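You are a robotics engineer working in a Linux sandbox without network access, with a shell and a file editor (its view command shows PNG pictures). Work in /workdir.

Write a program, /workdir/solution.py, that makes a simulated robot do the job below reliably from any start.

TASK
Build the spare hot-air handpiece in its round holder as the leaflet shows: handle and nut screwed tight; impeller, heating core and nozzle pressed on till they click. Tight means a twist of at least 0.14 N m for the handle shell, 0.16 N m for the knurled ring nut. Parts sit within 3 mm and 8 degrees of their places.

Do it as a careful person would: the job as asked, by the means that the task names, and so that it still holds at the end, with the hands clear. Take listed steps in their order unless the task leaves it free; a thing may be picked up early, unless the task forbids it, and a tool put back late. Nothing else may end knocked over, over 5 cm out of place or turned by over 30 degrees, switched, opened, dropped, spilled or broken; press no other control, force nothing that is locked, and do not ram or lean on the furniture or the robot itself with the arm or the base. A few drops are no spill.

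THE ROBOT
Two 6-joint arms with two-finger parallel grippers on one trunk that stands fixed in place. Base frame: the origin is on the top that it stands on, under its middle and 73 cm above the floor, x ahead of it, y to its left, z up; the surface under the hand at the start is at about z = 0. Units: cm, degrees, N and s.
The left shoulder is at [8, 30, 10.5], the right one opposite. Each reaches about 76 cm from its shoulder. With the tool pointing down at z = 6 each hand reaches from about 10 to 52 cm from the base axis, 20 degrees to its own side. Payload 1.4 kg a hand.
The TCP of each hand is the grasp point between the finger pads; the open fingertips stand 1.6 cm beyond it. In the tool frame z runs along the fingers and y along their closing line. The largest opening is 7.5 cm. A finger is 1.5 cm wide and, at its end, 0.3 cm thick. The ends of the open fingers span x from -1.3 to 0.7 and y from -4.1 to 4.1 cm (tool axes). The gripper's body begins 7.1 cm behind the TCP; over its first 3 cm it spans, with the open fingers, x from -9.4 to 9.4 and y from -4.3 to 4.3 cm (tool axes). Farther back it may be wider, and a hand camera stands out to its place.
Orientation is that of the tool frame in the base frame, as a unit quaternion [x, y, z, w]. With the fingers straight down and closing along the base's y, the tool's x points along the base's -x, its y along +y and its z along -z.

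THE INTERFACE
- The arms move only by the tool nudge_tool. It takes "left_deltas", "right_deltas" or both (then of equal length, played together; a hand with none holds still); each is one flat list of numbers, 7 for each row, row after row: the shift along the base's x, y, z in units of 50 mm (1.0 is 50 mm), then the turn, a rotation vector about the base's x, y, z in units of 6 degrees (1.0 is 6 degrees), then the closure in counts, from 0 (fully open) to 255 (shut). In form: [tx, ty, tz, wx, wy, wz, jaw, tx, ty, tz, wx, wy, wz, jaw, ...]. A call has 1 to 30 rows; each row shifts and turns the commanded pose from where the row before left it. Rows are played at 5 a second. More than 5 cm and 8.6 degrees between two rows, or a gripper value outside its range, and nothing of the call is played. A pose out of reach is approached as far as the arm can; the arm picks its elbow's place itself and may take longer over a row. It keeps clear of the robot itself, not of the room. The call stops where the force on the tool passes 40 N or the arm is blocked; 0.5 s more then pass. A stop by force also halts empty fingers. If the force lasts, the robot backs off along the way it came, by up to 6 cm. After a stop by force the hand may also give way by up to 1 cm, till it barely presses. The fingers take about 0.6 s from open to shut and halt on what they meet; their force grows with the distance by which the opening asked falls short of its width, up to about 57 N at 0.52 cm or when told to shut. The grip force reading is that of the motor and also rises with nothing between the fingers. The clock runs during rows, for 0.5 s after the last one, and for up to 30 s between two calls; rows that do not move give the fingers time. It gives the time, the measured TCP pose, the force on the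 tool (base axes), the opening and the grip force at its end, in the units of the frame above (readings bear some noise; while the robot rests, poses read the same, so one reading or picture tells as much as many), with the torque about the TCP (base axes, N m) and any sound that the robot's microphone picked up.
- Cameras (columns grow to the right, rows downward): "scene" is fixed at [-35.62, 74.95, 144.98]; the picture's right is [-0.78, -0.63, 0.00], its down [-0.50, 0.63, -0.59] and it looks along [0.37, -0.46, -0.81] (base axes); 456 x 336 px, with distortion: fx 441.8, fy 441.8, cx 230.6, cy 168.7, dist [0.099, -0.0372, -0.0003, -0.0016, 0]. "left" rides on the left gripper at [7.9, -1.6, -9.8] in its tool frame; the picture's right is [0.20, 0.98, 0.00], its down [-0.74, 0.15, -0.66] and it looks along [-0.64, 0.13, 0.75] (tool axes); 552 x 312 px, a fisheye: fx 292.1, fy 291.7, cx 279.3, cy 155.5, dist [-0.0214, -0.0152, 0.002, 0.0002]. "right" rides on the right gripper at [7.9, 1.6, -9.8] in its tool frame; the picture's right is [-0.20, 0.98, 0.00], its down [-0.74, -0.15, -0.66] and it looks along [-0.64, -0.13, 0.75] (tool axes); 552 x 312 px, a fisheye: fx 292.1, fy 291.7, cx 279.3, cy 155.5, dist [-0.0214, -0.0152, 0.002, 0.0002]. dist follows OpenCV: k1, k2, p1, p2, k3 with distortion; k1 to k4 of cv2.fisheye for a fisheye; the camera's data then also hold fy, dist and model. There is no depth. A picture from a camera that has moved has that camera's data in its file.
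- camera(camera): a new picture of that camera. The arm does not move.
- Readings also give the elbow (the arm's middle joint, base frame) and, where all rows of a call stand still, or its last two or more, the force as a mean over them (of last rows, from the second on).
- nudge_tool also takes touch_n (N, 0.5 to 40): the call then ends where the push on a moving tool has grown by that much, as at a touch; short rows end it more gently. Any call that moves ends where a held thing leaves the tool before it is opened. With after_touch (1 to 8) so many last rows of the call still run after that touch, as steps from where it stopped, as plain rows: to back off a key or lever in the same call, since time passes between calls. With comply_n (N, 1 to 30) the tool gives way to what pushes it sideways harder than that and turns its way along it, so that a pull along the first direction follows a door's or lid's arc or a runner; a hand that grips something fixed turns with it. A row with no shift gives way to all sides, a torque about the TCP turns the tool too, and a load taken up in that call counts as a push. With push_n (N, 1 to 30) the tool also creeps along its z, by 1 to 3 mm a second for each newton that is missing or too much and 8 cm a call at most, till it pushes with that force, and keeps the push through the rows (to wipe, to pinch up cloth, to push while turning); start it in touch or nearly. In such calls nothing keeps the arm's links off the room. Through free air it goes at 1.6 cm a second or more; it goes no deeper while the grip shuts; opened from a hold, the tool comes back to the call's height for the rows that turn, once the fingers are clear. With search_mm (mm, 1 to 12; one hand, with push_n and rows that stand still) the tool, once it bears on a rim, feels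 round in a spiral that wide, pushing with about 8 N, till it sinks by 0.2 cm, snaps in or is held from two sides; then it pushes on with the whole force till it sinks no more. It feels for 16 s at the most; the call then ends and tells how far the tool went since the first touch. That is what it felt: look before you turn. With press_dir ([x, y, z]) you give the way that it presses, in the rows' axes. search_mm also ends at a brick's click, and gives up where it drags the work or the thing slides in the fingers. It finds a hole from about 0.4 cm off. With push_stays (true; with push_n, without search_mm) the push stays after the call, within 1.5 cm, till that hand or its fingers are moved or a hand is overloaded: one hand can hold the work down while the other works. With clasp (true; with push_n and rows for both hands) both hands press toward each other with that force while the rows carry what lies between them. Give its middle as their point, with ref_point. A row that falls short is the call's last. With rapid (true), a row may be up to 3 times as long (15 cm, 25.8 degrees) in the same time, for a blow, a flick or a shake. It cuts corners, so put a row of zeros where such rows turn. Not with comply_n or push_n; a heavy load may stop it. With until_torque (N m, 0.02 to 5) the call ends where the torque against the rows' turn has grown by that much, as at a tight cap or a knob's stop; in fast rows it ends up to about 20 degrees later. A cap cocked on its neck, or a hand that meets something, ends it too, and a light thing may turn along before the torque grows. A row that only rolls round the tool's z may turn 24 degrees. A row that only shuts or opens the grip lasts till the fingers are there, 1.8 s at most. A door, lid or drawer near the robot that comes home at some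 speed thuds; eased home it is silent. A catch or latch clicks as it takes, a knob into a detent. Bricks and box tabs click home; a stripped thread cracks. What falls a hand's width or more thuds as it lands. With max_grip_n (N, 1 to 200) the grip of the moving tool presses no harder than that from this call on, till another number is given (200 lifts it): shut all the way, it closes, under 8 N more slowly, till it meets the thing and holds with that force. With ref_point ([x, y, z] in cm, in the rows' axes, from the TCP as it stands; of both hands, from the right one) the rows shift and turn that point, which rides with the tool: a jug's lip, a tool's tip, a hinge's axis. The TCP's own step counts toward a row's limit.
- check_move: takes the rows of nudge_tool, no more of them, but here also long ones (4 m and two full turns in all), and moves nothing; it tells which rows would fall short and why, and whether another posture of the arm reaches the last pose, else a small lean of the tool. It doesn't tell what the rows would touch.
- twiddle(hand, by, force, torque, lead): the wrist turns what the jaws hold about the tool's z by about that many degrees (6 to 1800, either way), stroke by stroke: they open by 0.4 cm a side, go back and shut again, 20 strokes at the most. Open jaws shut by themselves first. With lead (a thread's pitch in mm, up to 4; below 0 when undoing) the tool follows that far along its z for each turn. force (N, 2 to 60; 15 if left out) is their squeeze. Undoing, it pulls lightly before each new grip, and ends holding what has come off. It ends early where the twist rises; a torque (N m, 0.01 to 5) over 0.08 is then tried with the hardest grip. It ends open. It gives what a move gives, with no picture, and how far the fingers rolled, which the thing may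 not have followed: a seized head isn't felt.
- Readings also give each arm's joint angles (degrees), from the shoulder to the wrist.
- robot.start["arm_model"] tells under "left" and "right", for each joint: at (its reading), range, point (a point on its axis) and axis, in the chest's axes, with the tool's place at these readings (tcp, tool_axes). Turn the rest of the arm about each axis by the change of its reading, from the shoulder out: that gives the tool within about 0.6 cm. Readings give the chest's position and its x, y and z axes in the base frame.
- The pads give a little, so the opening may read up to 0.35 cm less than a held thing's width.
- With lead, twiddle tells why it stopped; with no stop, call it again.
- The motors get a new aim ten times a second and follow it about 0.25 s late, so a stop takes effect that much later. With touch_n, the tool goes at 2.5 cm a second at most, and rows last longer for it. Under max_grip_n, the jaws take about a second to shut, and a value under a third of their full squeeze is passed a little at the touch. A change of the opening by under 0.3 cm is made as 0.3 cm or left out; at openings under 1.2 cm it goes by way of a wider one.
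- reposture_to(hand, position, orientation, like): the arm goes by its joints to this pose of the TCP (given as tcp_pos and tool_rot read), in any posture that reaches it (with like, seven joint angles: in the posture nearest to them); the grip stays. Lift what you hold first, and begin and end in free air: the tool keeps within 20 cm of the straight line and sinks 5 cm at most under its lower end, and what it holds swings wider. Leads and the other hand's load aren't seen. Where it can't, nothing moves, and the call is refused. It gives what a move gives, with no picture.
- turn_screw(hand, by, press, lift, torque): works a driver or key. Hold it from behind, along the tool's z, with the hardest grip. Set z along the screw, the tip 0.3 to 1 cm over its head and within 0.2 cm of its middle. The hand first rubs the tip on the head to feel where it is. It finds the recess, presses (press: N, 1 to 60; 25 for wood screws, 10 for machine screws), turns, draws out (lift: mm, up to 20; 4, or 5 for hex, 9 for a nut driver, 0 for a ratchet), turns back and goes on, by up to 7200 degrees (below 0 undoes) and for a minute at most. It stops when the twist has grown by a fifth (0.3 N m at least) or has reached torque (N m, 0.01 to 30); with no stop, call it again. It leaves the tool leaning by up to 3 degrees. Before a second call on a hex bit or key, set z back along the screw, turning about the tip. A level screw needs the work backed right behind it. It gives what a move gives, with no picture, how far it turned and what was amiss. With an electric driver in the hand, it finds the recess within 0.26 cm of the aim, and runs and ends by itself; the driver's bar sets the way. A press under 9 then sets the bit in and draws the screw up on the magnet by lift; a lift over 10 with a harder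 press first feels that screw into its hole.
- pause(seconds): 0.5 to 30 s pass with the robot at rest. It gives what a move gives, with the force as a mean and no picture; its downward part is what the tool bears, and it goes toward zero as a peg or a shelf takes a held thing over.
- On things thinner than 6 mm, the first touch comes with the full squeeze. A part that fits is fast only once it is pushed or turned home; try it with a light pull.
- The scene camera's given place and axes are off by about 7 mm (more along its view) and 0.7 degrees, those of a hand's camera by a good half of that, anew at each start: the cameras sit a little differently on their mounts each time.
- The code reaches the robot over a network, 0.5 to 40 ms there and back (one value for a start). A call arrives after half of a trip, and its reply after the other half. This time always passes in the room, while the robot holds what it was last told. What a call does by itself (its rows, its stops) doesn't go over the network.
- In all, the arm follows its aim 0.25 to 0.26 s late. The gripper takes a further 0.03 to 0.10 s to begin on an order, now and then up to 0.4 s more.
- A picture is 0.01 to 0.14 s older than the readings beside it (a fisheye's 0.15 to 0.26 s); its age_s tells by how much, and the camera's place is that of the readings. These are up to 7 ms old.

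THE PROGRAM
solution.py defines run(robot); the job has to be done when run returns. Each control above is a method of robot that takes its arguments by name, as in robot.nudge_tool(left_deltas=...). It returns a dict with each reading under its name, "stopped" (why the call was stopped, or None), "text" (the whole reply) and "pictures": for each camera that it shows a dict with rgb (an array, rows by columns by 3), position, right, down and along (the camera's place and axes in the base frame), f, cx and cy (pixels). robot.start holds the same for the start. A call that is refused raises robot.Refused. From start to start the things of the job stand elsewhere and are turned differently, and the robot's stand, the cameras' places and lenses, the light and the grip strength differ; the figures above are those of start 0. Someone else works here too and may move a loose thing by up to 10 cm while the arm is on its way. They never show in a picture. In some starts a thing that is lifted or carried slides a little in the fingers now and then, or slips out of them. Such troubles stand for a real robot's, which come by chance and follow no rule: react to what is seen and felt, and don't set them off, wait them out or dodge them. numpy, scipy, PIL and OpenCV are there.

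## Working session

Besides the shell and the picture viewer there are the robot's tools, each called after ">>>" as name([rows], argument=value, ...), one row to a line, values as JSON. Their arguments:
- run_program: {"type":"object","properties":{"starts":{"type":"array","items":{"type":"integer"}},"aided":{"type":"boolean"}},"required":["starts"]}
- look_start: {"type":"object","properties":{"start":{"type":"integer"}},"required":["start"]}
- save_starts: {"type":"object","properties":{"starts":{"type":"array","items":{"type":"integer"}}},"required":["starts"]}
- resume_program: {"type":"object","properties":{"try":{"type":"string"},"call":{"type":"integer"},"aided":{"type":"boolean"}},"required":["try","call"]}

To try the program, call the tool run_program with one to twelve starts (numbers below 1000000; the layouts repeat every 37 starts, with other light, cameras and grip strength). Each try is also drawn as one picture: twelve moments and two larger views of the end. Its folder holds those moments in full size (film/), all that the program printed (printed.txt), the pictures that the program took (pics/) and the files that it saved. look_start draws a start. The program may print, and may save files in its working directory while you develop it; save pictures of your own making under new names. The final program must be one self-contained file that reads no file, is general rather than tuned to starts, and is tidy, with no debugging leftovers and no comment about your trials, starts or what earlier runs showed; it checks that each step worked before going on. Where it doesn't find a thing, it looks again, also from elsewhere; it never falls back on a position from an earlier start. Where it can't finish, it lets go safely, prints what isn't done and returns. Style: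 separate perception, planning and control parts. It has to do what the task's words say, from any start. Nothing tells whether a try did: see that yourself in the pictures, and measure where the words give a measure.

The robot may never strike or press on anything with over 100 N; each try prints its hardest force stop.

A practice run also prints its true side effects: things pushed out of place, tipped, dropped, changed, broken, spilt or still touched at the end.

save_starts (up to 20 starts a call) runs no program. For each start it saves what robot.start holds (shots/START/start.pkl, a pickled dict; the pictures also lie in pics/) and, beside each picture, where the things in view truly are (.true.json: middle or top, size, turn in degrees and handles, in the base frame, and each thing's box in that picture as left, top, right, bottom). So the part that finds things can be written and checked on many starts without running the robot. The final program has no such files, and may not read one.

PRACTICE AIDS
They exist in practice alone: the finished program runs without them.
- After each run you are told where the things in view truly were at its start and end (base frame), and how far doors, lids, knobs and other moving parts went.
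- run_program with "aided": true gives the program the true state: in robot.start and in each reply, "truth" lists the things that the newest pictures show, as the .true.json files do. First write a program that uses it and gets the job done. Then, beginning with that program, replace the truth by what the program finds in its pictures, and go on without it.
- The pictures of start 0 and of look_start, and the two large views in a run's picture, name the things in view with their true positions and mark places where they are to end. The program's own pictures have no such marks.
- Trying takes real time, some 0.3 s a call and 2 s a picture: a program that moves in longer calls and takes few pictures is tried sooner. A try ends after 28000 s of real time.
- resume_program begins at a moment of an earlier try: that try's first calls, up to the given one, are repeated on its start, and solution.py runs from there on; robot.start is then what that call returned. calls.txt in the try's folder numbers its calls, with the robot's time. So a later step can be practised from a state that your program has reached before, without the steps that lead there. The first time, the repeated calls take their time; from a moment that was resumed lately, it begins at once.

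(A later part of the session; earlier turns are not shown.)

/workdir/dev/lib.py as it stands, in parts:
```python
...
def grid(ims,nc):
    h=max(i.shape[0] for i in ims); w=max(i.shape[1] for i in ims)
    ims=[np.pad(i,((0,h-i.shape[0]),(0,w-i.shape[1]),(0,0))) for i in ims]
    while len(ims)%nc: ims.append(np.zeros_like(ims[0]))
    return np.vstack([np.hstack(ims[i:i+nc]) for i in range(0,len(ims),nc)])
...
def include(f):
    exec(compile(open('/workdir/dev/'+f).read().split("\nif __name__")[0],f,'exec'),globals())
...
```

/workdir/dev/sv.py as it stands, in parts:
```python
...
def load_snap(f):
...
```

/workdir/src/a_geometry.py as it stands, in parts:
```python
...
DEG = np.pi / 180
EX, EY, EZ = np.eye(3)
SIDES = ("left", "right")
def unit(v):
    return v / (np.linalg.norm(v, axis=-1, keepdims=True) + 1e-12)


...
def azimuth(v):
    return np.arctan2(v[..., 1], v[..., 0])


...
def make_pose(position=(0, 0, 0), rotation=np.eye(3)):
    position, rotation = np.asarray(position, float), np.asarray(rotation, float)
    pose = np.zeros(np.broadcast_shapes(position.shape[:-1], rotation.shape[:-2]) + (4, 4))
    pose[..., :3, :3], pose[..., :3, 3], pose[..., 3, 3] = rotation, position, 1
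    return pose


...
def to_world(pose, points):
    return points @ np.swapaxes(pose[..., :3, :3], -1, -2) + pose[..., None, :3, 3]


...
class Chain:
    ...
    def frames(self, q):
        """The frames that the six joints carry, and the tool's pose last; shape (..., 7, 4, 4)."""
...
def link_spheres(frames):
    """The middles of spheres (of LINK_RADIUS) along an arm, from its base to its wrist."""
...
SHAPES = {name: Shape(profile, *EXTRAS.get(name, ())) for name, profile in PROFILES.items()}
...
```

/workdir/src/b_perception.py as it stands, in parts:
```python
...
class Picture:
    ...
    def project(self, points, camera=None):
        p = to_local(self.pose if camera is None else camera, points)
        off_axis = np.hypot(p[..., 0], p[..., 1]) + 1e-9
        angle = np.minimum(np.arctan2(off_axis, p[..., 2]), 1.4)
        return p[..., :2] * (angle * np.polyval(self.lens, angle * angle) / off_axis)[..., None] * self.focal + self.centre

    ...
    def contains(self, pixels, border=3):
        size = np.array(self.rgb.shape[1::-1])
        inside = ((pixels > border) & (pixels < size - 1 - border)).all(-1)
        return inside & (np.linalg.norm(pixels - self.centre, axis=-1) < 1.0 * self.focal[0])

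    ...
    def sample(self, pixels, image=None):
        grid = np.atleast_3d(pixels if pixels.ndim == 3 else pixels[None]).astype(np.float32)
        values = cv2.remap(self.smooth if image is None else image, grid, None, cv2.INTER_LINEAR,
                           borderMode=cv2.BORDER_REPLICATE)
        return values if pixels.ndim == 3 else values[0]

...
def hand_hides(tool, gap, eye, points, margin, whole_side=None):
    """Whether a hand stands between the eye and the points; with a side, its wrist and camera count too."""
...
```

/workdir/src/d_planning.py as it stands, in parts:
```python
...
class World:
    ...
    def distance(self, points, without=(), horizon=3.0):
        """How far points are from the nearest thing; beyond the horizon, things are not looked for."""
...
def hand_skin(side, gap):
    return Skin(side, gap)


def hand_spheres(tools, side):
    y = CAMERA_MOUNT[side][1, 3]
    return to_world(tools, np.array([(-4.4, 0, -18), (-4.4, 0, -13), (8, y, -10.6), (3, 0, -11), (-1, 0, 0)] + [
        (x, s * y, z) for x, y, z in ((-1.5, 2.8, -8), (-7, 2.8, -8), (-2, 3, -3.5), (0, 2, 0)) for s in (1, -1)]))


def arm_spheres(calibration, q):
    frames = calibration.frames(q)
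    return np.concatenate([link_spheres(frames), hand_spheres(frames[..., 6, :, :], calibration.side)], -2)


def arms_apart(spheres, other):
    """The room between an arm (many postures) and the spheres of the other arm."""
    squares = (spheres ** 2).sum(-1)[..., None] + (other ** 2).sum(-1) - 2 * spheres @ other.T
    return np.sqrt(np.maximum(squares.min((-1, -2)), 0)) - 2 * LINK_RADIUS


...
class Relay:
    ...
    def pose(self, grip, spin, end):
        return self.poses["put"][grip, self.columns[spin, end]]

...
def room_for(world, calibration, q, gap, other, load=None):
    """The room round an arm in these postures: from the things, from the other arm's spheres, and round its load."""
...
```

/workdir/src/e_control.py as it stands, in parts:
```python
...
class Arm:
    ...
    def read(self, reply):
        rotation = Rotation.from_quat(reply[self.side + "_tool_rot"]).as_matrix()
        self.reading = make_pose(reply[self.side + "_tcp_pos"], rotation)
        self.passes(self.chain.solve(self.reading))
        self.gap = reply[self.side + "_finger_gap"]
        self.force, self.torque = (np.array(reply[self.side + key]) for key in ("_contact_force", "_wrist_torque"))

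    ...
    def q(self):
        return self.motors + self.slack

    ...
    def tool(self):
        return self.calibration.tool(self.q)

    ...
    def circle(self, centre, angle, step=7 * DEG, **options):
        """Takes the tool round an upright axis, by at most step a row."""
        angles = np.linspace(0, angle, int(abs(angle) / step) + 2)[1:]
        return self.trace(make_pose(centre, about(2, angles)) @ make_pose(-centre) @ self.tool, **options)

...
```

```bash
cd /workdir && show(){ awk -v a=$2 -v b=$3 '{n=$1; if($1=="[call") n=$2; if(n+0>=a && n+0<=b) print}' runs/035_start$1/log.txt | cut -c1-250; echo ---; }; show 2 715 745; show 3 425 455; show 9 850 885; show 4 75 110; show 5 975 1010
```

```text
718 t=930 w=720 take nut z 15.53 tilt 0.3/0 err [5.5 1.2 0.8] moved [0. 0. 0. 0. 0. 0.] worth 0.00
730 t=941 w=723 SETBACK the right hand's fingers met something @ ['finish', 'screw', 'regrip', 'close_in']
734 t=943 w=726 HEIGHT nut z 15.51 tilt 0.6/0 err [5.3 0.5 0.6] | rel [-0.  -0.1] sup [0.49 0.75 0.43 0.62] play [0.2 0.2] exp 15.45 worth 0.42
734 t=943 w=726 STROKES 4.27 left 7 [ 0.66  0.38 -0.64]
738 t=952 w=729 take nut z 15.45 tilt 0.0/0 err [5.1 1.2 0. ] moved [0. 0. 0. 0. 0. 0.] worth 0.00
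---
426 t=571 w=550    down 8.42 [-1.31  1.27] 1.58 [-2.1 -0.1  5.2]
431 t=575 w=553 HEIGHT sleeve z 8.51 tilt 0.3/0 err [-13.2   7.7   1.1] | rel [-0.1 -0.3] sup [0.64 0.35 0.72 0.43] play [0.2 0.2] exp 8.42 worth 0.68
431 t=575 w=553 done sleeve
431 t=575 w=553 PLAN trim cost 4.1 right early 0.3 skew 0 from [14. 29.  1.] tool [-0.17  0.62 -0.77] -> [ 0.31  0.56 -0.77] to [32. 15. 13.]
435 t=584 w=556 take trim z 0.02 tilt 0.1/0 err [-17.    5.2   0.2] moved [-0.3  3.2  0.  -0.1 -0.   0. ] worth 0.35
   [call 438 t=587] {'touch_n': 10}  | right hand out of reach, approached as far as the arm can: row 3 (row 3: the arm would meet the other arm; short by 0.4 cm and 0.0 degrees)
   [call 439 t=588] {}  | right hand out of reach, approached as far as the arm can: row 1 (row 1: the arm would meet the other arm; short by 1.0 cm and 0.0 degrees)
439 t=588 w=557 SETBACK the right hand's fingers met something @ ['put_on', 'take', 'close_in']
448 t=606 w=567 found trim z -0.03 tilt 0.0/0 err [-17.4   0.7  -0.3] [14.26 28.47  0.57]
448 t=606 w=568 PLAN trim cost 4.5 left early 0.0 skew 0 from [14. 28.  1.] tool [-0.35 -0.35 -0.87] -> [ 0.01 -0.5  -0.87] to [32. 15. 13.]
451 t=611 w=569 take trim z -0.03 tilt 0.0/0 err [-19.1   0.9  -0.3] moved [-1.7  0.3  0.   0.  -0.  -0. ] worth 0.62
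---
855 t=1147 w=859    down 17.65 [-0.91  0.62] 1.77 [-2.5  2.  -0.4]
860 t=1151 w=864 HEIGHT guard z 17.69 tilt 0.5/0 err [-6.6  5.7 -0.1] | rel [-0.2  0.1] sup [0.69 0.59 0.52 0.63] play [0.1 0.3] exp 17.68 worth 0.57
860 t=1151 w=864 done guard
860 t=1151 w=866 PLAN nozzle cost 29.4 left early None skew 0 from [19. 16.  1.] tool [-0.14  0.14 -0.98] -> [ 0.05  0.19 -0.98] to [16.  4.  2.]
   [call 862 t=1160] {}  | the left forearm leant on something, up to 8 N
   [call 863 t=1161] {}  | the left forearm leant on something, up to 8 N
864 t=1161 w=871 take nozzle z 1.98 tilt 116.1/115 err [-12.3   4.2   0.6] moved [-4.3 -0.4 -0.1  0.2 -0.8  1.3] worth 0.48
   [call 865 t=1163] {'touch_n': 10}  | the left forearm leant on something, up to 22 N
   [call 866 t=1165] {} STOP | the left forearm leant on something, up to 36 N / hardest press of base, trunk or arm so far: 36 N / stopped in row 4 (left hand): the arm was blocked (forearm on something outside); the commanded pose is now the measur
   [call 867 t=1169] {'touch_n': 10} STOP | the left forearm leant on something, up to 26 N / hardest press of base, trunk or arm so far: 36 N / stopped in row 16 (left hand): the arm was blocked (forearm on something outside); the commanded pose is 
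   [call 868 t=1172] {} STOP | the left forearm leant on something, up to 25 N / hardest press of base, trunk or arm so far: 36 N / stopped in row 6 (left hand): the arm was blocked (forearm on something outside); the commanded pose is now the measur
868 t=1172 w=886 SETBACK the left hand's fingers met something @ ['put_on', 'take', 'close_in']
   [call 869 t=1173] {}  | hardest press of base, trunk or arm so far: 36 N
   [call 870 t=1174] {}  | hardest press of base, trunk or arm so far: 36 N
   [call 871 t=1176] {}  | hardest press of base, trunk or arm so far: 36 N
   [call 873 t=1181] {}  | hardest press of base, trunk or arm so far: 36 N
   [call 875 t=1187] {}  | hardest press of base, trunk or arm so far: 36 N
876 t=1187 w=897 found nozzle z 1.91 tilt 115.5/115 err [-9.9  3.2  0.1] [19.21 16.32  1.11]
876 t=1187 w=899 PLAN nozzle cost 29.8 right early None skew 0 from [19. 16.  1.] tool [ 0.03  0.29 -0.96] -> [ 0.17  0.1  -0.98] to [ 39. -11.   2.]
   [call 877 t=1192] {}  | hardest press of base, trunk or arm so far: 36 N
   [call 878 t=1199] {}  | hardest press of base, trunk or arm so far: 36 N
   [call 879 t=1200] {}  | hardest press of base, trunk or arm so far: 36 N
880 t=1200 w=904 take nozzle z 1.91 tilt 115.5/115 err [-8.4  4.9  0.1] moved [1.5 1.7 0.  0.  0.  0. ] worth 0.45
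   [call 881 t=1202] {'touch_n': 10}  | hardest press of base, trunk or arm so far: 36 N
   [call 882 t=1203] {}  | hardest press of base, trunk or arm so far: 36 N
   [call 883 t=1204] {'touch_n': 10}  | hardest press of base, trunk or arm so far: 36 N
   [call 884 t=1205] {}  | hardest press of base, trunk or arm so far: 36 N
   [call 885 t=1207] {'max_grip_n': 30}  | hardest press of base, trunk or arm so far: 36 N
885 t=1207 w=906 gripped 3.01 3.12 [-0.2  1.  -1.4 -0.1 -0.   0.1]
---
78 t=131 w=318 take drum z 0.00 tilt 0.2/0 err [-6.6  0.1  0. ] yaw -0 moved [-0.8 -0.1  0.  -0.  -0.  -0.2] worth 0.44
87 t=140 w=321 gripped 5.29 5.28 [ 0.4 -0.3 -0.7 -0.   0.2 -0. ]
   [call 89 t=144] {} STOP | stopped in row 6 (left hand): the held thing left the tool; the commanded pose is now the measured one
89 t=144 w=322 SETBACK the drum slipped out of the left hand @ ['put_on', 'bring', 'travel', 'follow', 'play']
98 t=160 w=330 found drum z 0.02 tilt 0.0/0 err [-5.6 -1.   0.2] yaw -0 [18.46 49.79  2.02]
98 t=160 w=331 PLAN drum cost 2.6 left early 0.6 skew 0 from [18. 50.  2.] tool [-0.  0. -1.] -> [ 0.  0. -1.] to [32. 34.  1.]
101 t=168 w=334 take drum z 0.02 tilt 0.0/0 err [-6.6 -0.4  0.2] yaw -0 moved [-1.   0.6  0.   0.  -0.  -0.2] worth 0.49
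106 t=174 w=335 gripped 5.25 5.28 [-0.5 -0.2 -2.  -0.5 -0.   0.1]
---
979 t=1203 w=898 PLAN nozzle cost 21.4 left early None skew 0 from [17. -4.  1.] tool [ 0.19 -0.7  -0.69] -> [-0.45 -0.45 -0.77] to [15.  7.  1.]
983 t=1213 w=902 take nozzle z 1.99 tilt 116.4/115 err [-9.5  1.1  0.6] moved [ 2.3  0.1 -0.   0.2 -0.3 -0.8] worth 0.61
992 t=1223 w=905 gripped 2.98 3.12 [-0.1 -0.4 -0.5  0.   0.  -0.1]
   [call 994 t=1226] {} STOP | stopped in row 9 (left hand): the held thing left the tool; the commanded pose is now the measured one
994 t=1226 w=906 SETBACK the nozzle slipped out of the left hand @ ['put_on', 'set_down', 'travel', 'follow', 'play']
1002 t=1242 w=913 found nozzle z 1.95 tilt 116.2/115 err [-12.9   1.2   0.3] [14.01  5.32  1.13]
1002 t=1242 w=915 PLAN nozzle cost 21.8 right early None skew 0 from [14.  5.  1.] tool [-0.36  0.63 -0.69] -> [ 0.45 -0.45 -0.77] to [ 26. -11.   1.]
1006 t=1253 w=919 take nozzle z 1.95 tilt 116.1/115 err [-13.3   2.9   0.4] moved [-0.2  1.8  0.1 -0.2  0.2 -0.5] worth 0.60
---
```

```bash
cd /workdir && head -1 runs/035_start9/log.txt; cat dev/sv.py | head -40; grep -n "def link_spheres" -B3 -A14 src/a_geometry.py; grep -n "LINK_RADIUS\|HAND_WRIST\|HAND_BODY\|CAMERA_STALK\|CAMERA_HEAD" src/a_geometry.py; ls runs/035_start9 | head -20; grep -il "leant" runs/03*/log.txt
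```

```text
74 t=92 w=298 survey holder [32.32  4.5  -0.02] missing [] furniture 8
def load_survey(k):
    f=sorted(glob.glob('/workdir/runs/*_start%d/sv.pkl'%k))[-1]; S=pickle.load(open(f,'rb'))
    cal={s:Calibration(Chain(S['model'][s],np.array([0,0,S['chest'][2]])),s) for s in SIDES}
    pics=[];T={}
    for d in S['D']:
        p=dict(d['pic']); p['rgb']=cv2.imdecode(p['rgb'],1); o=SIDES[d['side']=='left']
        pics.append(Picture(p,cal[d['side']],d['gap'],d['slack'],(cal[o],*d['other'])))
        T.update({t['name']:t for t in d['truth']})
    return cal,pics,T
KS=[0,1,2,3,4,5,7,8,10,12,14,16]
def true_bodies(T):
    B=[Body(SHORT[n],truth_pose(t)).expect([.04,.04,.01 if t['tilt']<45 else .05],(0.01 if t['tilt']<45 else 0.5)*DEG) for n,t in T.items() if n in SHORT]
    c=T['scrap tray']['centre']
    return B+[Body('holder',make_pose((c[0]+6.5,c[1]+40.5,0),about(2,np.pi))).expect([.3,.3,.01],.01*DEG,2*DEG)]
def load_ref(k):
    cal,pics,T=load_survey(k); v,pl,poses=pickle.load(open('/workdir/dev/ref%d.pkl'%k,'rb'))
    for s in SIDES: cal[s].values=v[s]
    for p,x in zip(pics,pl): p.play=x; p.refresh()
    return cal,pics,{n:Body(n,p) for n,p in poses.items()}
def cal_error(pics,ref,B):
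    """per picture: error (cm) of where the parts seem to be, and after removing the common rigid part"""
    A=[];Bp=[]
    for p,r in zip(pics,ref):
        X=np.array([b.middle for b in B.values()]); u=r.project(X); ok=r.contains(u)&(np.linalg.norm(X-r.eye,axis=1)<45)
        for x,uu in zip(X[ok],u[ok]): A.append(p.on_level(uu,x[2])); Bp.append(x)
    A,Bp=np.array(A),np.array(Bp); M=np.c_[Bp[:,:2],np.ones(len(A))]; fit=M@np.linalg.lstsq(M,A[:,:2],rcond=None)[0]
    e=np.linalg.norm(A[:,:2]-fit,axis=1)
    return 'abs %.2f rel med %.2f p90 %.2f max %.2f'%(np.linalg.norm(A-Bp,axis=1).mean(),np.median(e),np.percentile(e,90),e.max())
def load_snap(f):
    st=pickle.load(open(sorted(glob.glob(f))[0],'rb'))
    cal={s:Calibration(Chain(st['model'][s],np.array([0,0,st['chest'][2]])),s) for s in SIDES}
    for s in SIDES: cal[s].values=st['arms'][s][0]
    pics=[]
    for d in st.get('pics',[]):
        p=Picture.__new__(Picture); p.calibration=cal[d['side']]; p.gap=d['gap']; p.other_arm=(cal[SIDES[d['side']=='left']],*d['other']); p.rgb=cv2.imdecode(d['rgb'],1)
        p.smooth=cv2.GaussianBlur(p.rgb.astype(np.float32),(0,0),0.6); p.focal,p.centre,p.lens,p.q,p.play=d['focal'],d['centre'],d['lens'],d['q'],d['play']; p.refresh(); pics.append(p)
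    W=World(); W.loose={n:on_bench(Body(n,p),0.2) for n,p in st['loose'].items()}
    for n,p in st['built'].items():
        if n=='holder': W.built[n]=on_bench(Body(n,p))
        else: W.build([s for s in STEPS if s.name==n][0],p[2,3]).pose=p
183-LINK_RADIUS = 3.6
184-
185-
186:def link_spheres(frames):
187-    """The middles of spheres (of LINK_RADIUS) along an arm, from its base to its wrist."""
188-    joints, spheres = frames[..., :5, :3, 3], []
189-    for i, count in enumerate((3, 5, 5, 3)):
190-        share = np.linspace(0, 1, count + 1)[1:, None]
191-        spheres.append(joints[..., i:i + 1, :] * (1 - share) + joints[..., i + 1:i + 2, :] * share)
192-    return np.concatenate(spheres, -2)
193-
194-
195-def box_corners(x, y, z):
196-    return np.array(list(itertools.product(x, y, z)), float)
197-
198-
199-class Hull:
200-    """A convex piece of the hand: its faces hide things, points on its skin are checked for collisions."""
183:LINK_RADIUS = 3.6
187:    """The middles of spheres (of LINK_RADIUS) along an arm, from its base to its wrist."""
233:HAND_BODY = Hull(box_corners((-9.4, 0.9), (-4.6, 4.6), (-6.6, -10)), 2.0)
234:HAND_WRIST = Hull([(3.1 * np.cos(a) - 4.4, 3.1 * np.sin(a), z) for a in np.arange(8) * np.pi / 4 for z in (-9, -20)], 2.5)
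235:CAMERA_HEAD = {side: Hull(box_corners((6.6, 9.8), (y - 1.9, y + 1.9), (-8.6, -12.6)), 1.8)
237:CAMERA_STALK = Hull(box_corners((-2, 8), (-1, 1), (-10.6, -12.6)), 2.0)
calls.txt
film
film.png
log.txt
pics
printed.txt
s0074_survey.pkl
s0078_take_drum.pkl
s0089_meas_drum.pkl
s0098_meas_drum.pkl
s0114_HEIG_drum.pkl
s0114_done_drum.pkl
s0118_take_motor.pkl
s0131_meas_motor.pkl
s0138_meas_motor.pkl
s0154_HEIG_motor.pkl
s0154_done_motor.pkl
s0158_take_damper.pkl
s0168_meas_damper.pkl
s0177_meas_damper.pkl
runs/035_start9/log.txt
```

```bash
cd /workdir && cat > /tmp/t.py <<'E'
import sys; sys.path.insert(0,'dev')
exec(open('dev/lib.py').read()) if 0 else None
E
head -30 dev/lib.py; head -20 dev/t19.py; sed -n 20,60p dev/sv.py | tail -8; sed -n 100,182p src/a_geometry.py
```

```text
import glob, pickle, sys
for _f in sorted(glob.glob('/workdir/src/[a-e]_*.py')): exec(compile(open(_f).read(),_f,'exec'))
np.set_printoptions(precision=2,suppress=True,linewidth=200)
LONG={'drum':'blower drum','motor':'blower motor','damper':'yellow damper ring','impeller':'white impeller','handle':'handle shell','sleeve':'blue grip sleeve','trim':'red trim ring','core':'ceramic heating core','mica':'mica sleeve','barrel':'steel barrel','insulator':'orange insulating ring','nut':'knurled ring nut','guard':'perforated heat guard','nozzle':'brass nozzle'}
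SHORT={v:k for k,v in LONG.items()}
def truth_pose(t):
    y,ti=np.radians([t['yaw'],t['tilt']]); c=np.array(t['centre'],float)
    if t['tilt']<45: R=about(2,y-np.pi/2)
    else: R=about(2,y)@about(1,ti)
    if t['name']=='blower drum': c=c-R[:,0]
    return make_pose(c-R[:,2]*t['size'][2]/2,R)
def grid(ims,nc):
    h=max(i.shape[0] for i in ims); w=max(i.shape[1] for i in ims)
    ims=[np.pad(i,((0,h-i.shape[0]),(0,w-i.shape[1]),(0,0))) for i in ims]
    while len(ims)%nc: ims.append(np.zeros_like(ims[0]))
    return np.vstack([np.hstack(ims[i:i+nc]) for i in range(0,len(ims),nc)])
def draw(pic,bodies,sc=1.5,around=None,size=300,half=None,gamma=0.75,text=None,others=()):
    if around is None: M=np.array([[-sc,0,551*sc],[0,-sc,311*sc]]); wh=(int(552*sc),int(312*sc))
    else:
        uv=pic.project(around); sc=size/2/(half*292/np.linalg.norm(around-pic.eye)); M=np.array([[-sc,0,uv[0]*sc+size/2],[0,-sc,uv[1]*sc+size/2]]); wh=(size,size)
    im=cv2.warpAffine((255*(pic.rgb[...,::-1]/255.)**gamma).astype('u1'),M,wh,flags=cv2.INTER_CUBIC)
    for k,o in enumerate(outlines_of([pic],bodies,others)):
        col=(255,0,255) if o.body is bodies[0] else (255,255,0)
        for u in o.place()[1]: cv2.circle(im,tuple(((M[:,:2]@u+M[:,2])*16).astype(int)),12,col,-1,cv2.LINE_AA,4)
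    if text: cv2.putText(im,text,(3,14),0,0.5,(0,255,255),1)
    return im
def include(f):
    exec(compile(open('/workdir/dev/'+f).read().split("\nif __name__")[0],f,'exec'),globals())
def plot(series,w=500,h=220,title='',x=None):
    im=np.full((h,w,3),255,'u1'); S=[np.asarray(s,float) for s in series]
exec(open('/workdir/dev/lib.py').read()); include('sv.py')
for f in ('s0109_done_drum','s0110_setback','s0112_setback'):
    st,cal,pics,W=load_snap('runs/033_start5/%s.pkl'%f); A=st['arms']; ql,qr=A['left'][7],A['right'][7]; print((ql/DEG).round(),(qr/DEG).round())
    for nm,F in (('cal',{s:cal[s].frames(q) for s,q in zip(SIDES,(ql,qr))}),('nom',{s:cal[s].chain.frames(q) for s,q in zip(SIDES,(ql,qr))})):
        S={s:np.concatenate([link_spheres(F[s]),hand_spheres(F[s][6],s)]) for s in SIDES}; D=np.linalg.norm(S['left'][:,None]-S['right'],axis=2); i,j=np.unravel_index(D.argmin(),D.shape)
        print(' ',nm,D.min()-7.2,i,j,S['left'][i],S['right'][j])
    room=lambda q: room_for(W,cal['right'],q,7.5,arm_spheres(cal['left'],ql))
    for g in parking(cal['right'])[:1]:
        c=plan_route(room,cal['right'],qr,g); print((c/DEG).round()); print(np.concatenate([room(between(a,b,4)) for a,b in zip(c,c[1:])]))
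        p=Picture.__new__(Picture); p.calibration=cal[d['side']]; p.gap=d['gap']; p.other_arm=(cal[SIDES[d['side']=='left']],*d['other']); p.rgb=cv2.imdecode(d['rgb'],1)
        p.smooth=cv2.GaussianBlur(p.rgb.astype(np.float32),(0,0),0.6); p.focal,p.centre,p.lens,p.q,p.play=d['focal'],d['centre'],d['lens'],d['q'],d['play']; p.refresh(); pics.append(p)
    W=World(); W.loose={n:on_bench(Body(n,p),0.2) for n,p in st['loose'].items()}
    for n,p in st['built'].items():
        if n=='holder': W.built[n]=on_bench(Body(n,p))
        else: W.build([s for s in STEPS if s.name==n][0],p[2,3]).pose=p
    W.fixtures=[Block(p,h) for p,h in st['fix']]+neighbours(W)
    return st,cal,pics,W


def angle_between(a, b):
    return np.arccos(np.clip(unit(a) @ unit(b), -1, 1))


TOOL_DOWN = np.diag([-1.0, 1.0, -1.0])
SPINS = make_pose(rotation=about(2, np.arange(24) * 15 * DEG))


class Chain:
    """One arm as its motors see it: a base turn, three parallel pitch joints, a sideways tilt and a roll."""

    USED = [0, 1, 3, 4, 5, 6]
    ZERO_DEG = np.array([0, 0, 90, 90, 90, 0.0])
    AXES = np.array([EZ, EY, EY, EY, EX, EZ])
    STIFFNESS = np.array([8000, 8000, 8000, 1000, 1000, 1000.0])  # N cm per radian that the command is ahead

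    def __init__(self, model, chest):
        points, axes = np.array(model["point"])[self.USED] + chest, unit(np.array(model["axis"])[self.USED])
        tcp = np.array(model["tcp"]) + chest
        for i, angle in enumerate((self.ZERO_DEG - np.array(model["at"])[self.USED]) * DEG):
            r = turn(axes[i] * angle)
            points[i + 1:], axes[i + 1:] = (points[i + 1:] - points[i]) @ r.T + points[i], axes[i + 1:] @ r.T
            tcp = r @ (tcp - points[i]) + points[i]
        sign = np.sign((axes * self.AXES).sum(1))
        self.limits = np.sort(sign[:, None] * (np.array(model["range"])[self.USED] - self.ZERO_DEG[:, None]), 1) * DEG
        self.base = points[0] * [1, 1, 0]
        wrist = np.array([points[3, 0], 0, points[4, 2]])
        flat = [1, 0, 1]
        self.links = np.diff([self.base * flat, points[1] * flat, points[2] * flat, points[3] * flat, wrist, wrist,
                              tcp * flat], axis=0)

    def frames(self, q):
        """The frames that the six joints carry, and the tool's pose last; shape (..., 7, 4, 4)."""
        q = np.asarray(q)
        rotation, position, out = np.eye(3), self.base, []
        for i, axis in enumerate((2, 1, 1, 1, 0, 2)):
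            rotation = rotation @ about(axis, q[..., i])
            out.append(make_pose(position, rotation))
            position = position + rotation @ self.links[i]
        return np.stack(out + [make_pose(position, rotation @ TOOL_DOWN)], -3)

    def tool(self, q):
        return self.frames(q)[..., 6, :, :]

    @classmethod
    def axes_of(cls, frames):
        return (frames[..., :6, :3, :3] @ cls.AXES[..., None])[..., 0]

    def levers(self, q, point):
        """The lever about each joint of a downward force at a point (tool axes)."""
        frames = self.frames(q)
        arms = to_world(frames[..., 6, :, :], np.atleast_2d(point)) - frames[..., :6, :3, 3]
        return (np.cross(arms, -EZ) * self.axes_of(frames)).sum(-1)

    def softness(self, q, point):
        """How far below a point (tool axes) the command has to be for each newton that it presses down with."""
        return (self.levers(q, point) ** 2 / self.STIFFNESS).sum(-1)

    def solve(self, pose):
        """Joint angles for tool poses; a pose beyond the arm's length gives a straight elbow."""
        rotation = pose[..., :3, :3] @ TOOL_DOWN
        wrist = pose[..., :3, 3] - rotation @ self.links[5] - self.base
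        q1 = azimuth(wrist)
        m = about(2, -q1) @ rotation
        pitch = np.arctan2(m[..., 0, 2], m[..., 2, 2])
        q5, q6 = np.arcsin(np.clip(-m[..., 1, 2], -1, 1)), np.arctan2(m[..., 1, 0], m[..., 1, 1])
        x = np.hypot(wrist[..., 0], wrist[..., 1]) - self.links[0, 0] - self.links[3, 2] * np.sin(pitch)
        z = wrist[..., 2] - self.links[0, 2] - self.links[3, 2] * np.cos(pitch)
        upper, fore = np.linalg.norm(self.links[1:3], axis=1)
        lean_upper, lean_fore = np.arctan2(self.links[1:3, 0], self.links[1:3, 2])
        bend = np.arccos(np.clip((x * x + z * z - upper ** 2 - fore ** 2) / (2 * upper * fore), -1, 1))
        q2 = np.arctan2(x, z) - np.arctan2(fore * np.sin(bend), upper + fore * np.cos(bend)) - lean_upper
        q3 = bend + lean_upper - lean_fore
        return np.stack([q1, q2, q3, wrap(pitch - q2 - q3), q5, q6], -1)

    def room(self, q):
        """How far the joint nearest to an end of its range is from it; a nearly straight elbow counts as an end."""
        low = np.maximum(self.limits[:, 0], [-np.inf, -np.inf, -62 * DEG, -np.inf, -np.inf, -np.inf])
        return np.minimum(q - low, self.limits[:, 1] - q).min(-1)
```

```bash
cd /workdir && export OMP_NUM_THREADS=1 OPENBLAS_NUM_THREADS=1; cat > /tmp/t.py <<'E'
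exec(open('/workdir/dev/lib.py').read()); include('sv.py')
for f in ('s0864_take_nozzle','s0868_setback'):
    st,cal,pics,W=load_snap('runs/035_start9/%s.pkl'%f); q=st['arms']['left'][7]; F=cal['left'].frames(q); S=link_spheres(F)
    print((q/DEG).round(), F[:,:3,3].round(1).tolist())
    for th in W.bodies+W.fixtures:
        d=th.distance(S)
        if d.min()<7: print('  ',getattr(th,'name','block'),th.pose[:3,3],d.min().round(1),d.argmin(),S[d.argmin()])
    print(arms_apart(arm_spheres(cal['left'],q),arm_spheres(cal['right'],st['arms']['right'][7])), room_for(W,cal['left'],q[None],4,arm_spheres(cal['right'],st['arms']['right'][7])))
E
python /tmp/t.py; grep -n "^86[0-9]" runs/035_start9/calls.txt | cut -c1-200; ls runs/035_start9/film
```

```text
[-46.   1.  24. -22.  -0.  -0.] [[6.2, 29.9, 0.0], [7.4, 28.5, 10.5], [7.4, 27.9, 36.9], [25.1, 10.7, 31.9], [24.7, 11.3, 24.6], [24.7, 11.3, 24.6], [20.5, 15.4, 8.4]]
   block [ 5.5 30.   0.6] 2.3 0 [ 6.62 29.47  3.52]
   block [ 5.5 30.   4. ] -2.4 0 [ 6.62 29.47  3.52]
34.68165201253514 [3.43]
[-47.  -1.  31. -44.   0.   2.] [[6.2, 29.9, 0.0], [7.4, 28.5, 10.5], [6.8, 28.5, 36.9], [23.7, 11.4, 29.5], [24.7, 10.4, 22.2], [24.7, 10.4, 22.2], [23.8, 11.1, 5.0]]
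   block [ 5.5 30.   0.6] 2.3 0 [ 6.61 29.46  3.52]
   block [ 5.5 30.   4. ] -2.4 0 [ 6.61 29.46  3.52]
33.12215063748061 [0.52]
860:860 1151.4 s camera
861:861 1157.1 s nudge_tool
862:862 1159.7 s nudge_tool
863:863 1160.6 s nudge_tool
864:864 1160.6 s camera
865:865 1163.4 s nudge_tool
866:866 1165.2 s nudge_tool
867:867 1169.4 s nudge_tool
868:868 1171.7 s nudge_tool
869:869 1172.6 s nudge_tool
00_0s.png
01_40s.png
02_81s.png
03_154s.png
04_215s.png
05_298s.png
06_470s.png
07_651s.png
08_845s.png
09_988s.png
10_1157s.png
11_1306s.png
```

```bash
cd /workdir && python -c "
import cv2,numpy as np
a=cv2.imread('runs/035_start9/film/10_1157s.png'); print(a.shape); cv2.imwrite('/tmp/a.png',cv2.resize(a,None,fx=1.5,fy=1.5))"; cat runs/035_start9/printed.txt | head; ls runs/035_start9/pics | tail -5; cat > /tmp/t.py <<'E'
exec(open('/workdir/dev/lib.py').read()); include('sv.py')
st,cal,pics,W=load_snap('runs/035_start9/s0864_take_nozzle.pkl')
for b in W.fixtures: print(b.pose[:3,3],b.half,(azimuth(b.pose[:3,0])/DEG).round())
for n,t in st['truth'].items():
    if n not in SHAPES: print(n,t['centre'],t['size'],t.get('yaw'))
E
python /tmp/t.py
```

```text
(400, 640, 3)
Trying again, as the left hand's fingers met something.
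987_right.png
995_left.json
995_left.png
996_right.json
996_right.png
[0. 0. 7.] [3.5 3.5 7. ] 0.0
[ 5.5 30.   0.6] [ 3.5 10.   0.6] 0.0
[ 5.5 30.   4. ] [3.5 3.5 4. ] 0.0
[  5.5 -30.    0.6] [ 3.5 10.   0.6] 0.0
[  5.5 -30.    4. ] [3.5 3.5 4. ] 0.0
[60.61 10.54 11.42] [ 4.5  22.2  15.35] 3.0
[ 50.62 -46.73  11.42] [ 4.5  22.2  15.35] 2.0
[ 26.6 -36.1   0.9] [4.2 5.2 1.1] 0.0
[40.  91.5  0. ] [36.  40.   7.5] 0.0
[54.04 91.5   8.83] [10. 40. 15.] 0.0
[ 40.  -82.5   0. ] [36.  40.   7.5] 0.0
[ 54.04 -82.5    8.83] [10. 40. 15.] 0.0
scrap tray [26.5, -36.5, 0.9] [10.0, 8.0, 1.8] -90.0
leaflet [60.1, 9.7, 13.3] [42.0, 19.3, 26.5] -88.0
new blue charging board [23.0, -47.5, 1.8] [4.4, 1.9, 0.9] -90.0
orange back cover [19.5, -57.5, 3.4] [5.6, 12.6, 1.6] -90.0
white rest block [23.0, -47.5, 0.7] [6.0, 3.6, 1.4] -90.0
ribbed zoom ring [23.5, 84.0, 1.0] [5.5, 5.5, 2.0] -90.0
```

View /tmp/a.png

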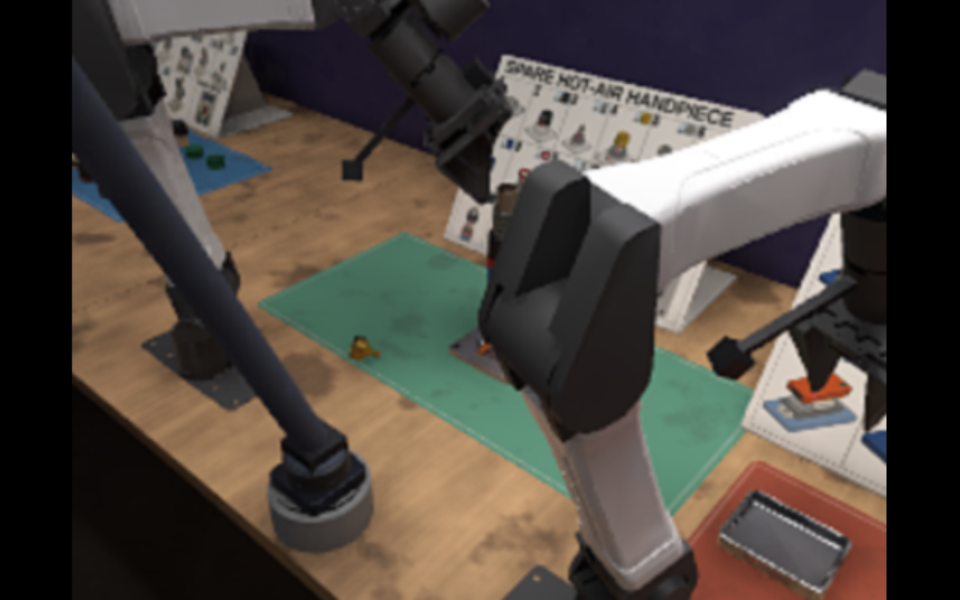

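```bash
cd /workdir && export OMP_NUM_THREADS=1 OPENBLAS_NUM_THREADS=1; cat > /tmp/t.py <<'E'
exec(open('/workdir/dev/lib.py').read()); include('sv.py')
C=[]
for f in sorted(glob.glob('runs/035_start*/s*_meas*.pkl')+glob.glob('runs/035_start*/s*_HEIG*.pkl'))[::3]:
    st,cal,pics,W=load_snap(f)
    for p in pics:
        c,q,g=p.other_arm; F=c.frames(q); P=to_world(F[4],np.array([[0,0,0.],[7,0,0],[0,0,7]]))
        u=p.project(P)
        if p.contains(u,25).all() and (p.sample(u,np.ones_like(p.clear))>0).all() and not hand_hides(p.tool,p.gap,p.eye,P,0.5).any():
            C.append((np.linalg.norm(P[0]-p.eye),abs(unit(P[0]-p.eye)@F[3][:3,0]),abs(unit(P[0]-p.eye)@F[3][:3,1]),p,F))
print(len(C))
C.sort(key=lambda c:c[0]/30-c[2]); sel=C[:4]; C.sort(key=lambda c:c[0]/30+c[2]); sel+=C[:2]
ims=[]
for d,a,b,p,F in sel:
    ctr=F[4][:3,3]; uv=p.project(ctr); size=480; sc=size/2/(15*292/d); M=np.array([[-sc,0,uv[0]*sc+size/2],[0,-sc,uv[1]*sc+size/2]])
    im=cv2.warpAffine((255*(p.rgb[...,::-1]/255.)**0.5).astype('u1'),M,(size,size),flags=cv2.INTER_CUBIC)
    R=make_pose(ctr,F[3][:3,:3])
    def pt(P,col,r=2):
        for u in p.project(np.atleast_2d(P)): cv2.circle(im,tuple((M[:,:2]@u+M[:,2]).astype(int)),r,col,-1)
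    pt(to_world(R,np.arange(0,11)[:,None]*EX),(0,0,255)); pt(to_world(R,np.arange(0,11)[:,None]*EZ),(255,0,0)); pt(to_world(R,np.arange(-5,6)[:,None]*EY),(0,255,0)); pt(F[3][:3,3],(0,255,255),4)
    ims.append(im); print(d,a,b)
cv2.imwrite('/tmp/a.png',grid(ims,3))
E
python /tmp/t.py
```

```text
9
35.58690710726652 0.13084315161276036 0.9594768984139443
31.39342509450031 0.004014793431313668 0.7911601439064562
36.470648051548956 0.2561706488624 0.8626560016239541
34.88834602566677 0.0942674898300416 0.7628174373193505
36.52623661531658 0.20680644709549856 0.3863900803237451
40.245042055803985 0.7447047941245665 0.4389640561134281
```

View /tmp/a.png

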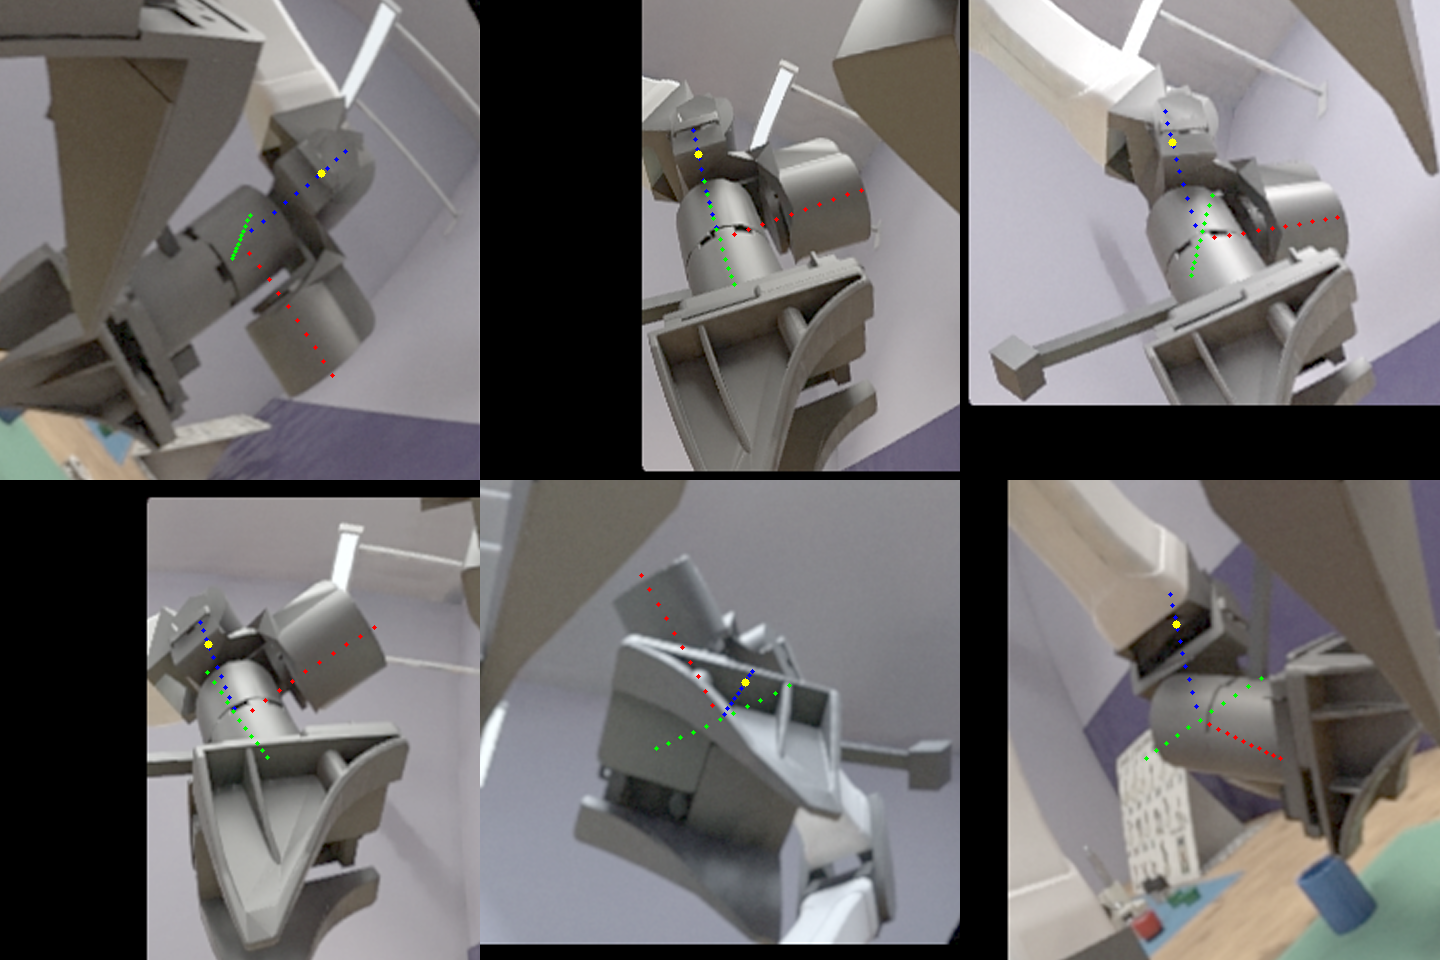

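```bash
cd /workdir && export OMP_NUM_THREADS=1 OPENBLAS_NUM_THREADS=1; cat > /tmp/t.py <<'E'
exec(open('/workdir/dev/lib.py').read()); include('sv.py')
for f,s in (('035_start16/s0207_setback','right'),('035_start3/s0439_setback','right'),('035_start16/s0231_setback','right'),('035_start2/s0730_setback','right')):
    st,cal,pics,W=load_snap('runs/%s.pkl'%f); A=st['arms']; o=SIDES[s=='left']; q,qo=A[s][7],A[o][7]; print(f,(q/DEG).round(),(qo/DEG).round(), cal[s].tool(q)[:3,3], cal[s].tool(q)[:3,2],'gap',A[s][6])
    for nm,F in (('cal',{k:cal[k].frames(A[k][7]) for k in SIDES}),('nom',{k:cal[k].chain.frames(A[k][7]) for k in SIDES})):
        S={k:np.concatenate([link_spheres(F[k]),to_world(F[k][3],np.array([[7,0,cal[k].chain.links[3,2]]])),hand_spheres(F[k][6],k)]) for k in SIDES}; D=np.linalg.norm(S[s][:,None]-S[o],axis=2); i,j=np.unravel_index(D.argmin(),D.shape)
        print(' ',nm,(D.min()-7.2).round(1),i,j,S[s][i],S[o][j])
    print('  other',F[o][:5,:3,3].round(0).tolist())
    T=cal[s].tool(q); sk=hand_skin(s,round(A[s][6],1)); P=to_world(T,sk.points.reshape(-1,3))
    print('  near',[(getattr(b,'name','block'),b.distance(P).min().round(1)) for b in W.bodies+W.fixtures if b.distance(P).min()<1.5])
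E
python /tmp/t.py; sed -n 220,232p runs/035_start16/calls.txt | head -3; grep -n "out of reach" runs/035_start{1,2,9,11}/log.txt | cut -c1-220
```

```text
035_start16/s0207_setback [  73.   51.  -36.  -20.   11. -106.] [ 18. -19.  14. -18.   4.   2.] [13.35 19.66  2.54] [-0.15  0.09 -0.98] gap 5.52
  cal -0.2 19 3 [ 8.99 24.09 14.39] [ 5.87 30.1  16.15]
  nom -1.2 19 3 [ 9.44 25.   15.35] [ 6.23 30.07 15.48]
  other [[6.0, 30.0, 0.0], [8.0, 31.0, 10.0], [-0.0, 28.0, 35.0], [22.0, 35.0, 44.0], [25.0, 36.0, 37.0]]
  near []
035_start3/s0439_setback [ 76.  51. -31. -56.  19.  23.] [ 80. -21.  13. -20.  -1.   1.] [14.45 27.65  2.65] [-0.17  0.62 -0.77] gap 6.0
  cal -0.9 24 3 [11.72 27.16 13.28] [ 6.45 29.99 15.17]
  nom 1.5 24 3 [13.9  26.78 13.76] [ 6.03 30.15 15.45]
  other [[6.0, 30.0, 0.0], [6.0, 32.0, 11.0], [5.0, 23.0, 35.0], [9.0, 46.0, 44.0], [10.0, 49.0, 38.0]]
  near [('block', np.float64(0.7))]
035_start16/s0231_setback [ 77.  50. -36. -27.  30.  69.] [ 47. -21.  15. -17.   4.   5.] [13.39 19.74  2.53] [-0.43  0.26 -0.86] gap 5.52
  cal 3.3 25 2 [12.99 23.11 12.99] [ 7.07 31.54 11.2 ]
  nom 2.5 25 3 [13.23 23.76 13.87] [ 6.1  30.1  15.44]
  other [[6.0, 30.0, 0.0], [7.0, 31.0, 10.0], [1.0, 25.0, 35.0], [17.0, 42.0, 44.0], [19.0, 44.0, 37.0]]
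  near []
035_start2/s0730_setback [ 52.  40. -27. -72.  49.  22.] [ 21. -21.  15. -14.  -1.   3.] [33.81 23.61 17.45] [-0.24  0.91 -0.34] gap 5.380000000000001
  cal 6.4 28 29 [31.88 23.09 17.44] [26.25 35.21 20.18]
  nom 5.9 21 29 [33.2  23.88 18.44] [26.25 34.9  19.81]
  other [[6.0, 30.0, 0.0], [8.0, 31.0, 10.0], [-1.0, 27.0, 35.0], [21.0, 36.0, 44.0], [24.0, 37.0, 37.0]]
  near [('handle', np.float64(1.1)), ('mica', np.float64(1.5)), ('barrel', np.float64(0.9)), ('insulator', np.float64(0.9)), ('nut', np.float64(0.4))]
220 289.8 s camera
221 292.2 s nudge_tool
222 292.9 s nudge_tool
runs/035_start1/log.txt:36:   [call 223 t=297] {}  | right hand out of reach, approached as far as the arm can: row 12 (row 12: the arm would meet the robot's body; short by 1.0 cm and 2.0 degrees)
runs/035_start1/log.txt:37:   [call 224 t=298] {}  | right hand out of reach, approached as far as the arm can: row 1 (row 1: the arm would meet the robot's body; short by 1.2 cm and 1.0 degrees)
runs/035_start2/log.txt:60:   [call 289 t=372] {}  | left hand out of reach, approached as far as the arm can: row 4 (row 4: the arm would meet the robot's body; short by 0.9 cm and 7.0 degrees)
runs/035_start9/log.txt:6:   [call 85 t=143] {}  | right hand out of reach, approached as far as the arm can: row 6 (row 6: the arm would meet the other arm; short by 0.3 cm and 1.0 degrees)
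runs/035_start11/log.txt:6:   [call 88 t=148] {}  | right hand out of reach, approached as far as the arm can: row 15 (row 15: the arm would meet the other arm; short by 1.1 cm and 3.0 degrees)
runs/035_start11/log.txt:7:   [call 89 t=149] {}  | right hand out of reach, approached as far as the arm can: row 1 (row 1: the arm would meet the other arm; short by 0.7 cm and 2.0 degrees)
runs/035_start11/log.txt:8:   [call 90 t=150] {}  | right hand out of reach, approached as far as the arm can: row 4 (row 4: the arm would meet the other arm; short by 3.4 cm and 7.0 degrees)
runs/035_start11/log.txt:9:   [call 91 t=152] {}  | right hand out of reach, approached as far as the arm can: row 3 (row 3: the arm would meet the other arm; short by 1.4 cm and 2.0 degrees)
runs/035_start11/log.txt:10:   [call 92 t=153] {}  | right hand out of reach, approached as far as the arm can: row 4 (row 4: the arm would meet the other arm; short by 1.8 cm and 3.0 degrees)
runs/035_start11/log.txt:205:   [call 1011 t=1252] {}  | left hand out of reach, approached as far as the arm can: row 17 (row 17: the arm would meet the robot's body; short by 0.3 cm and 7.0 degrees)
runs/035_start11/log.txt:206:   [call 1012 t=1253] {}  | left hand out of reach, approached as far as the arm can: row 1 (row 1: the arm would meet the robot's body; short by 0.5 cm and 2.0 degrees)
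```

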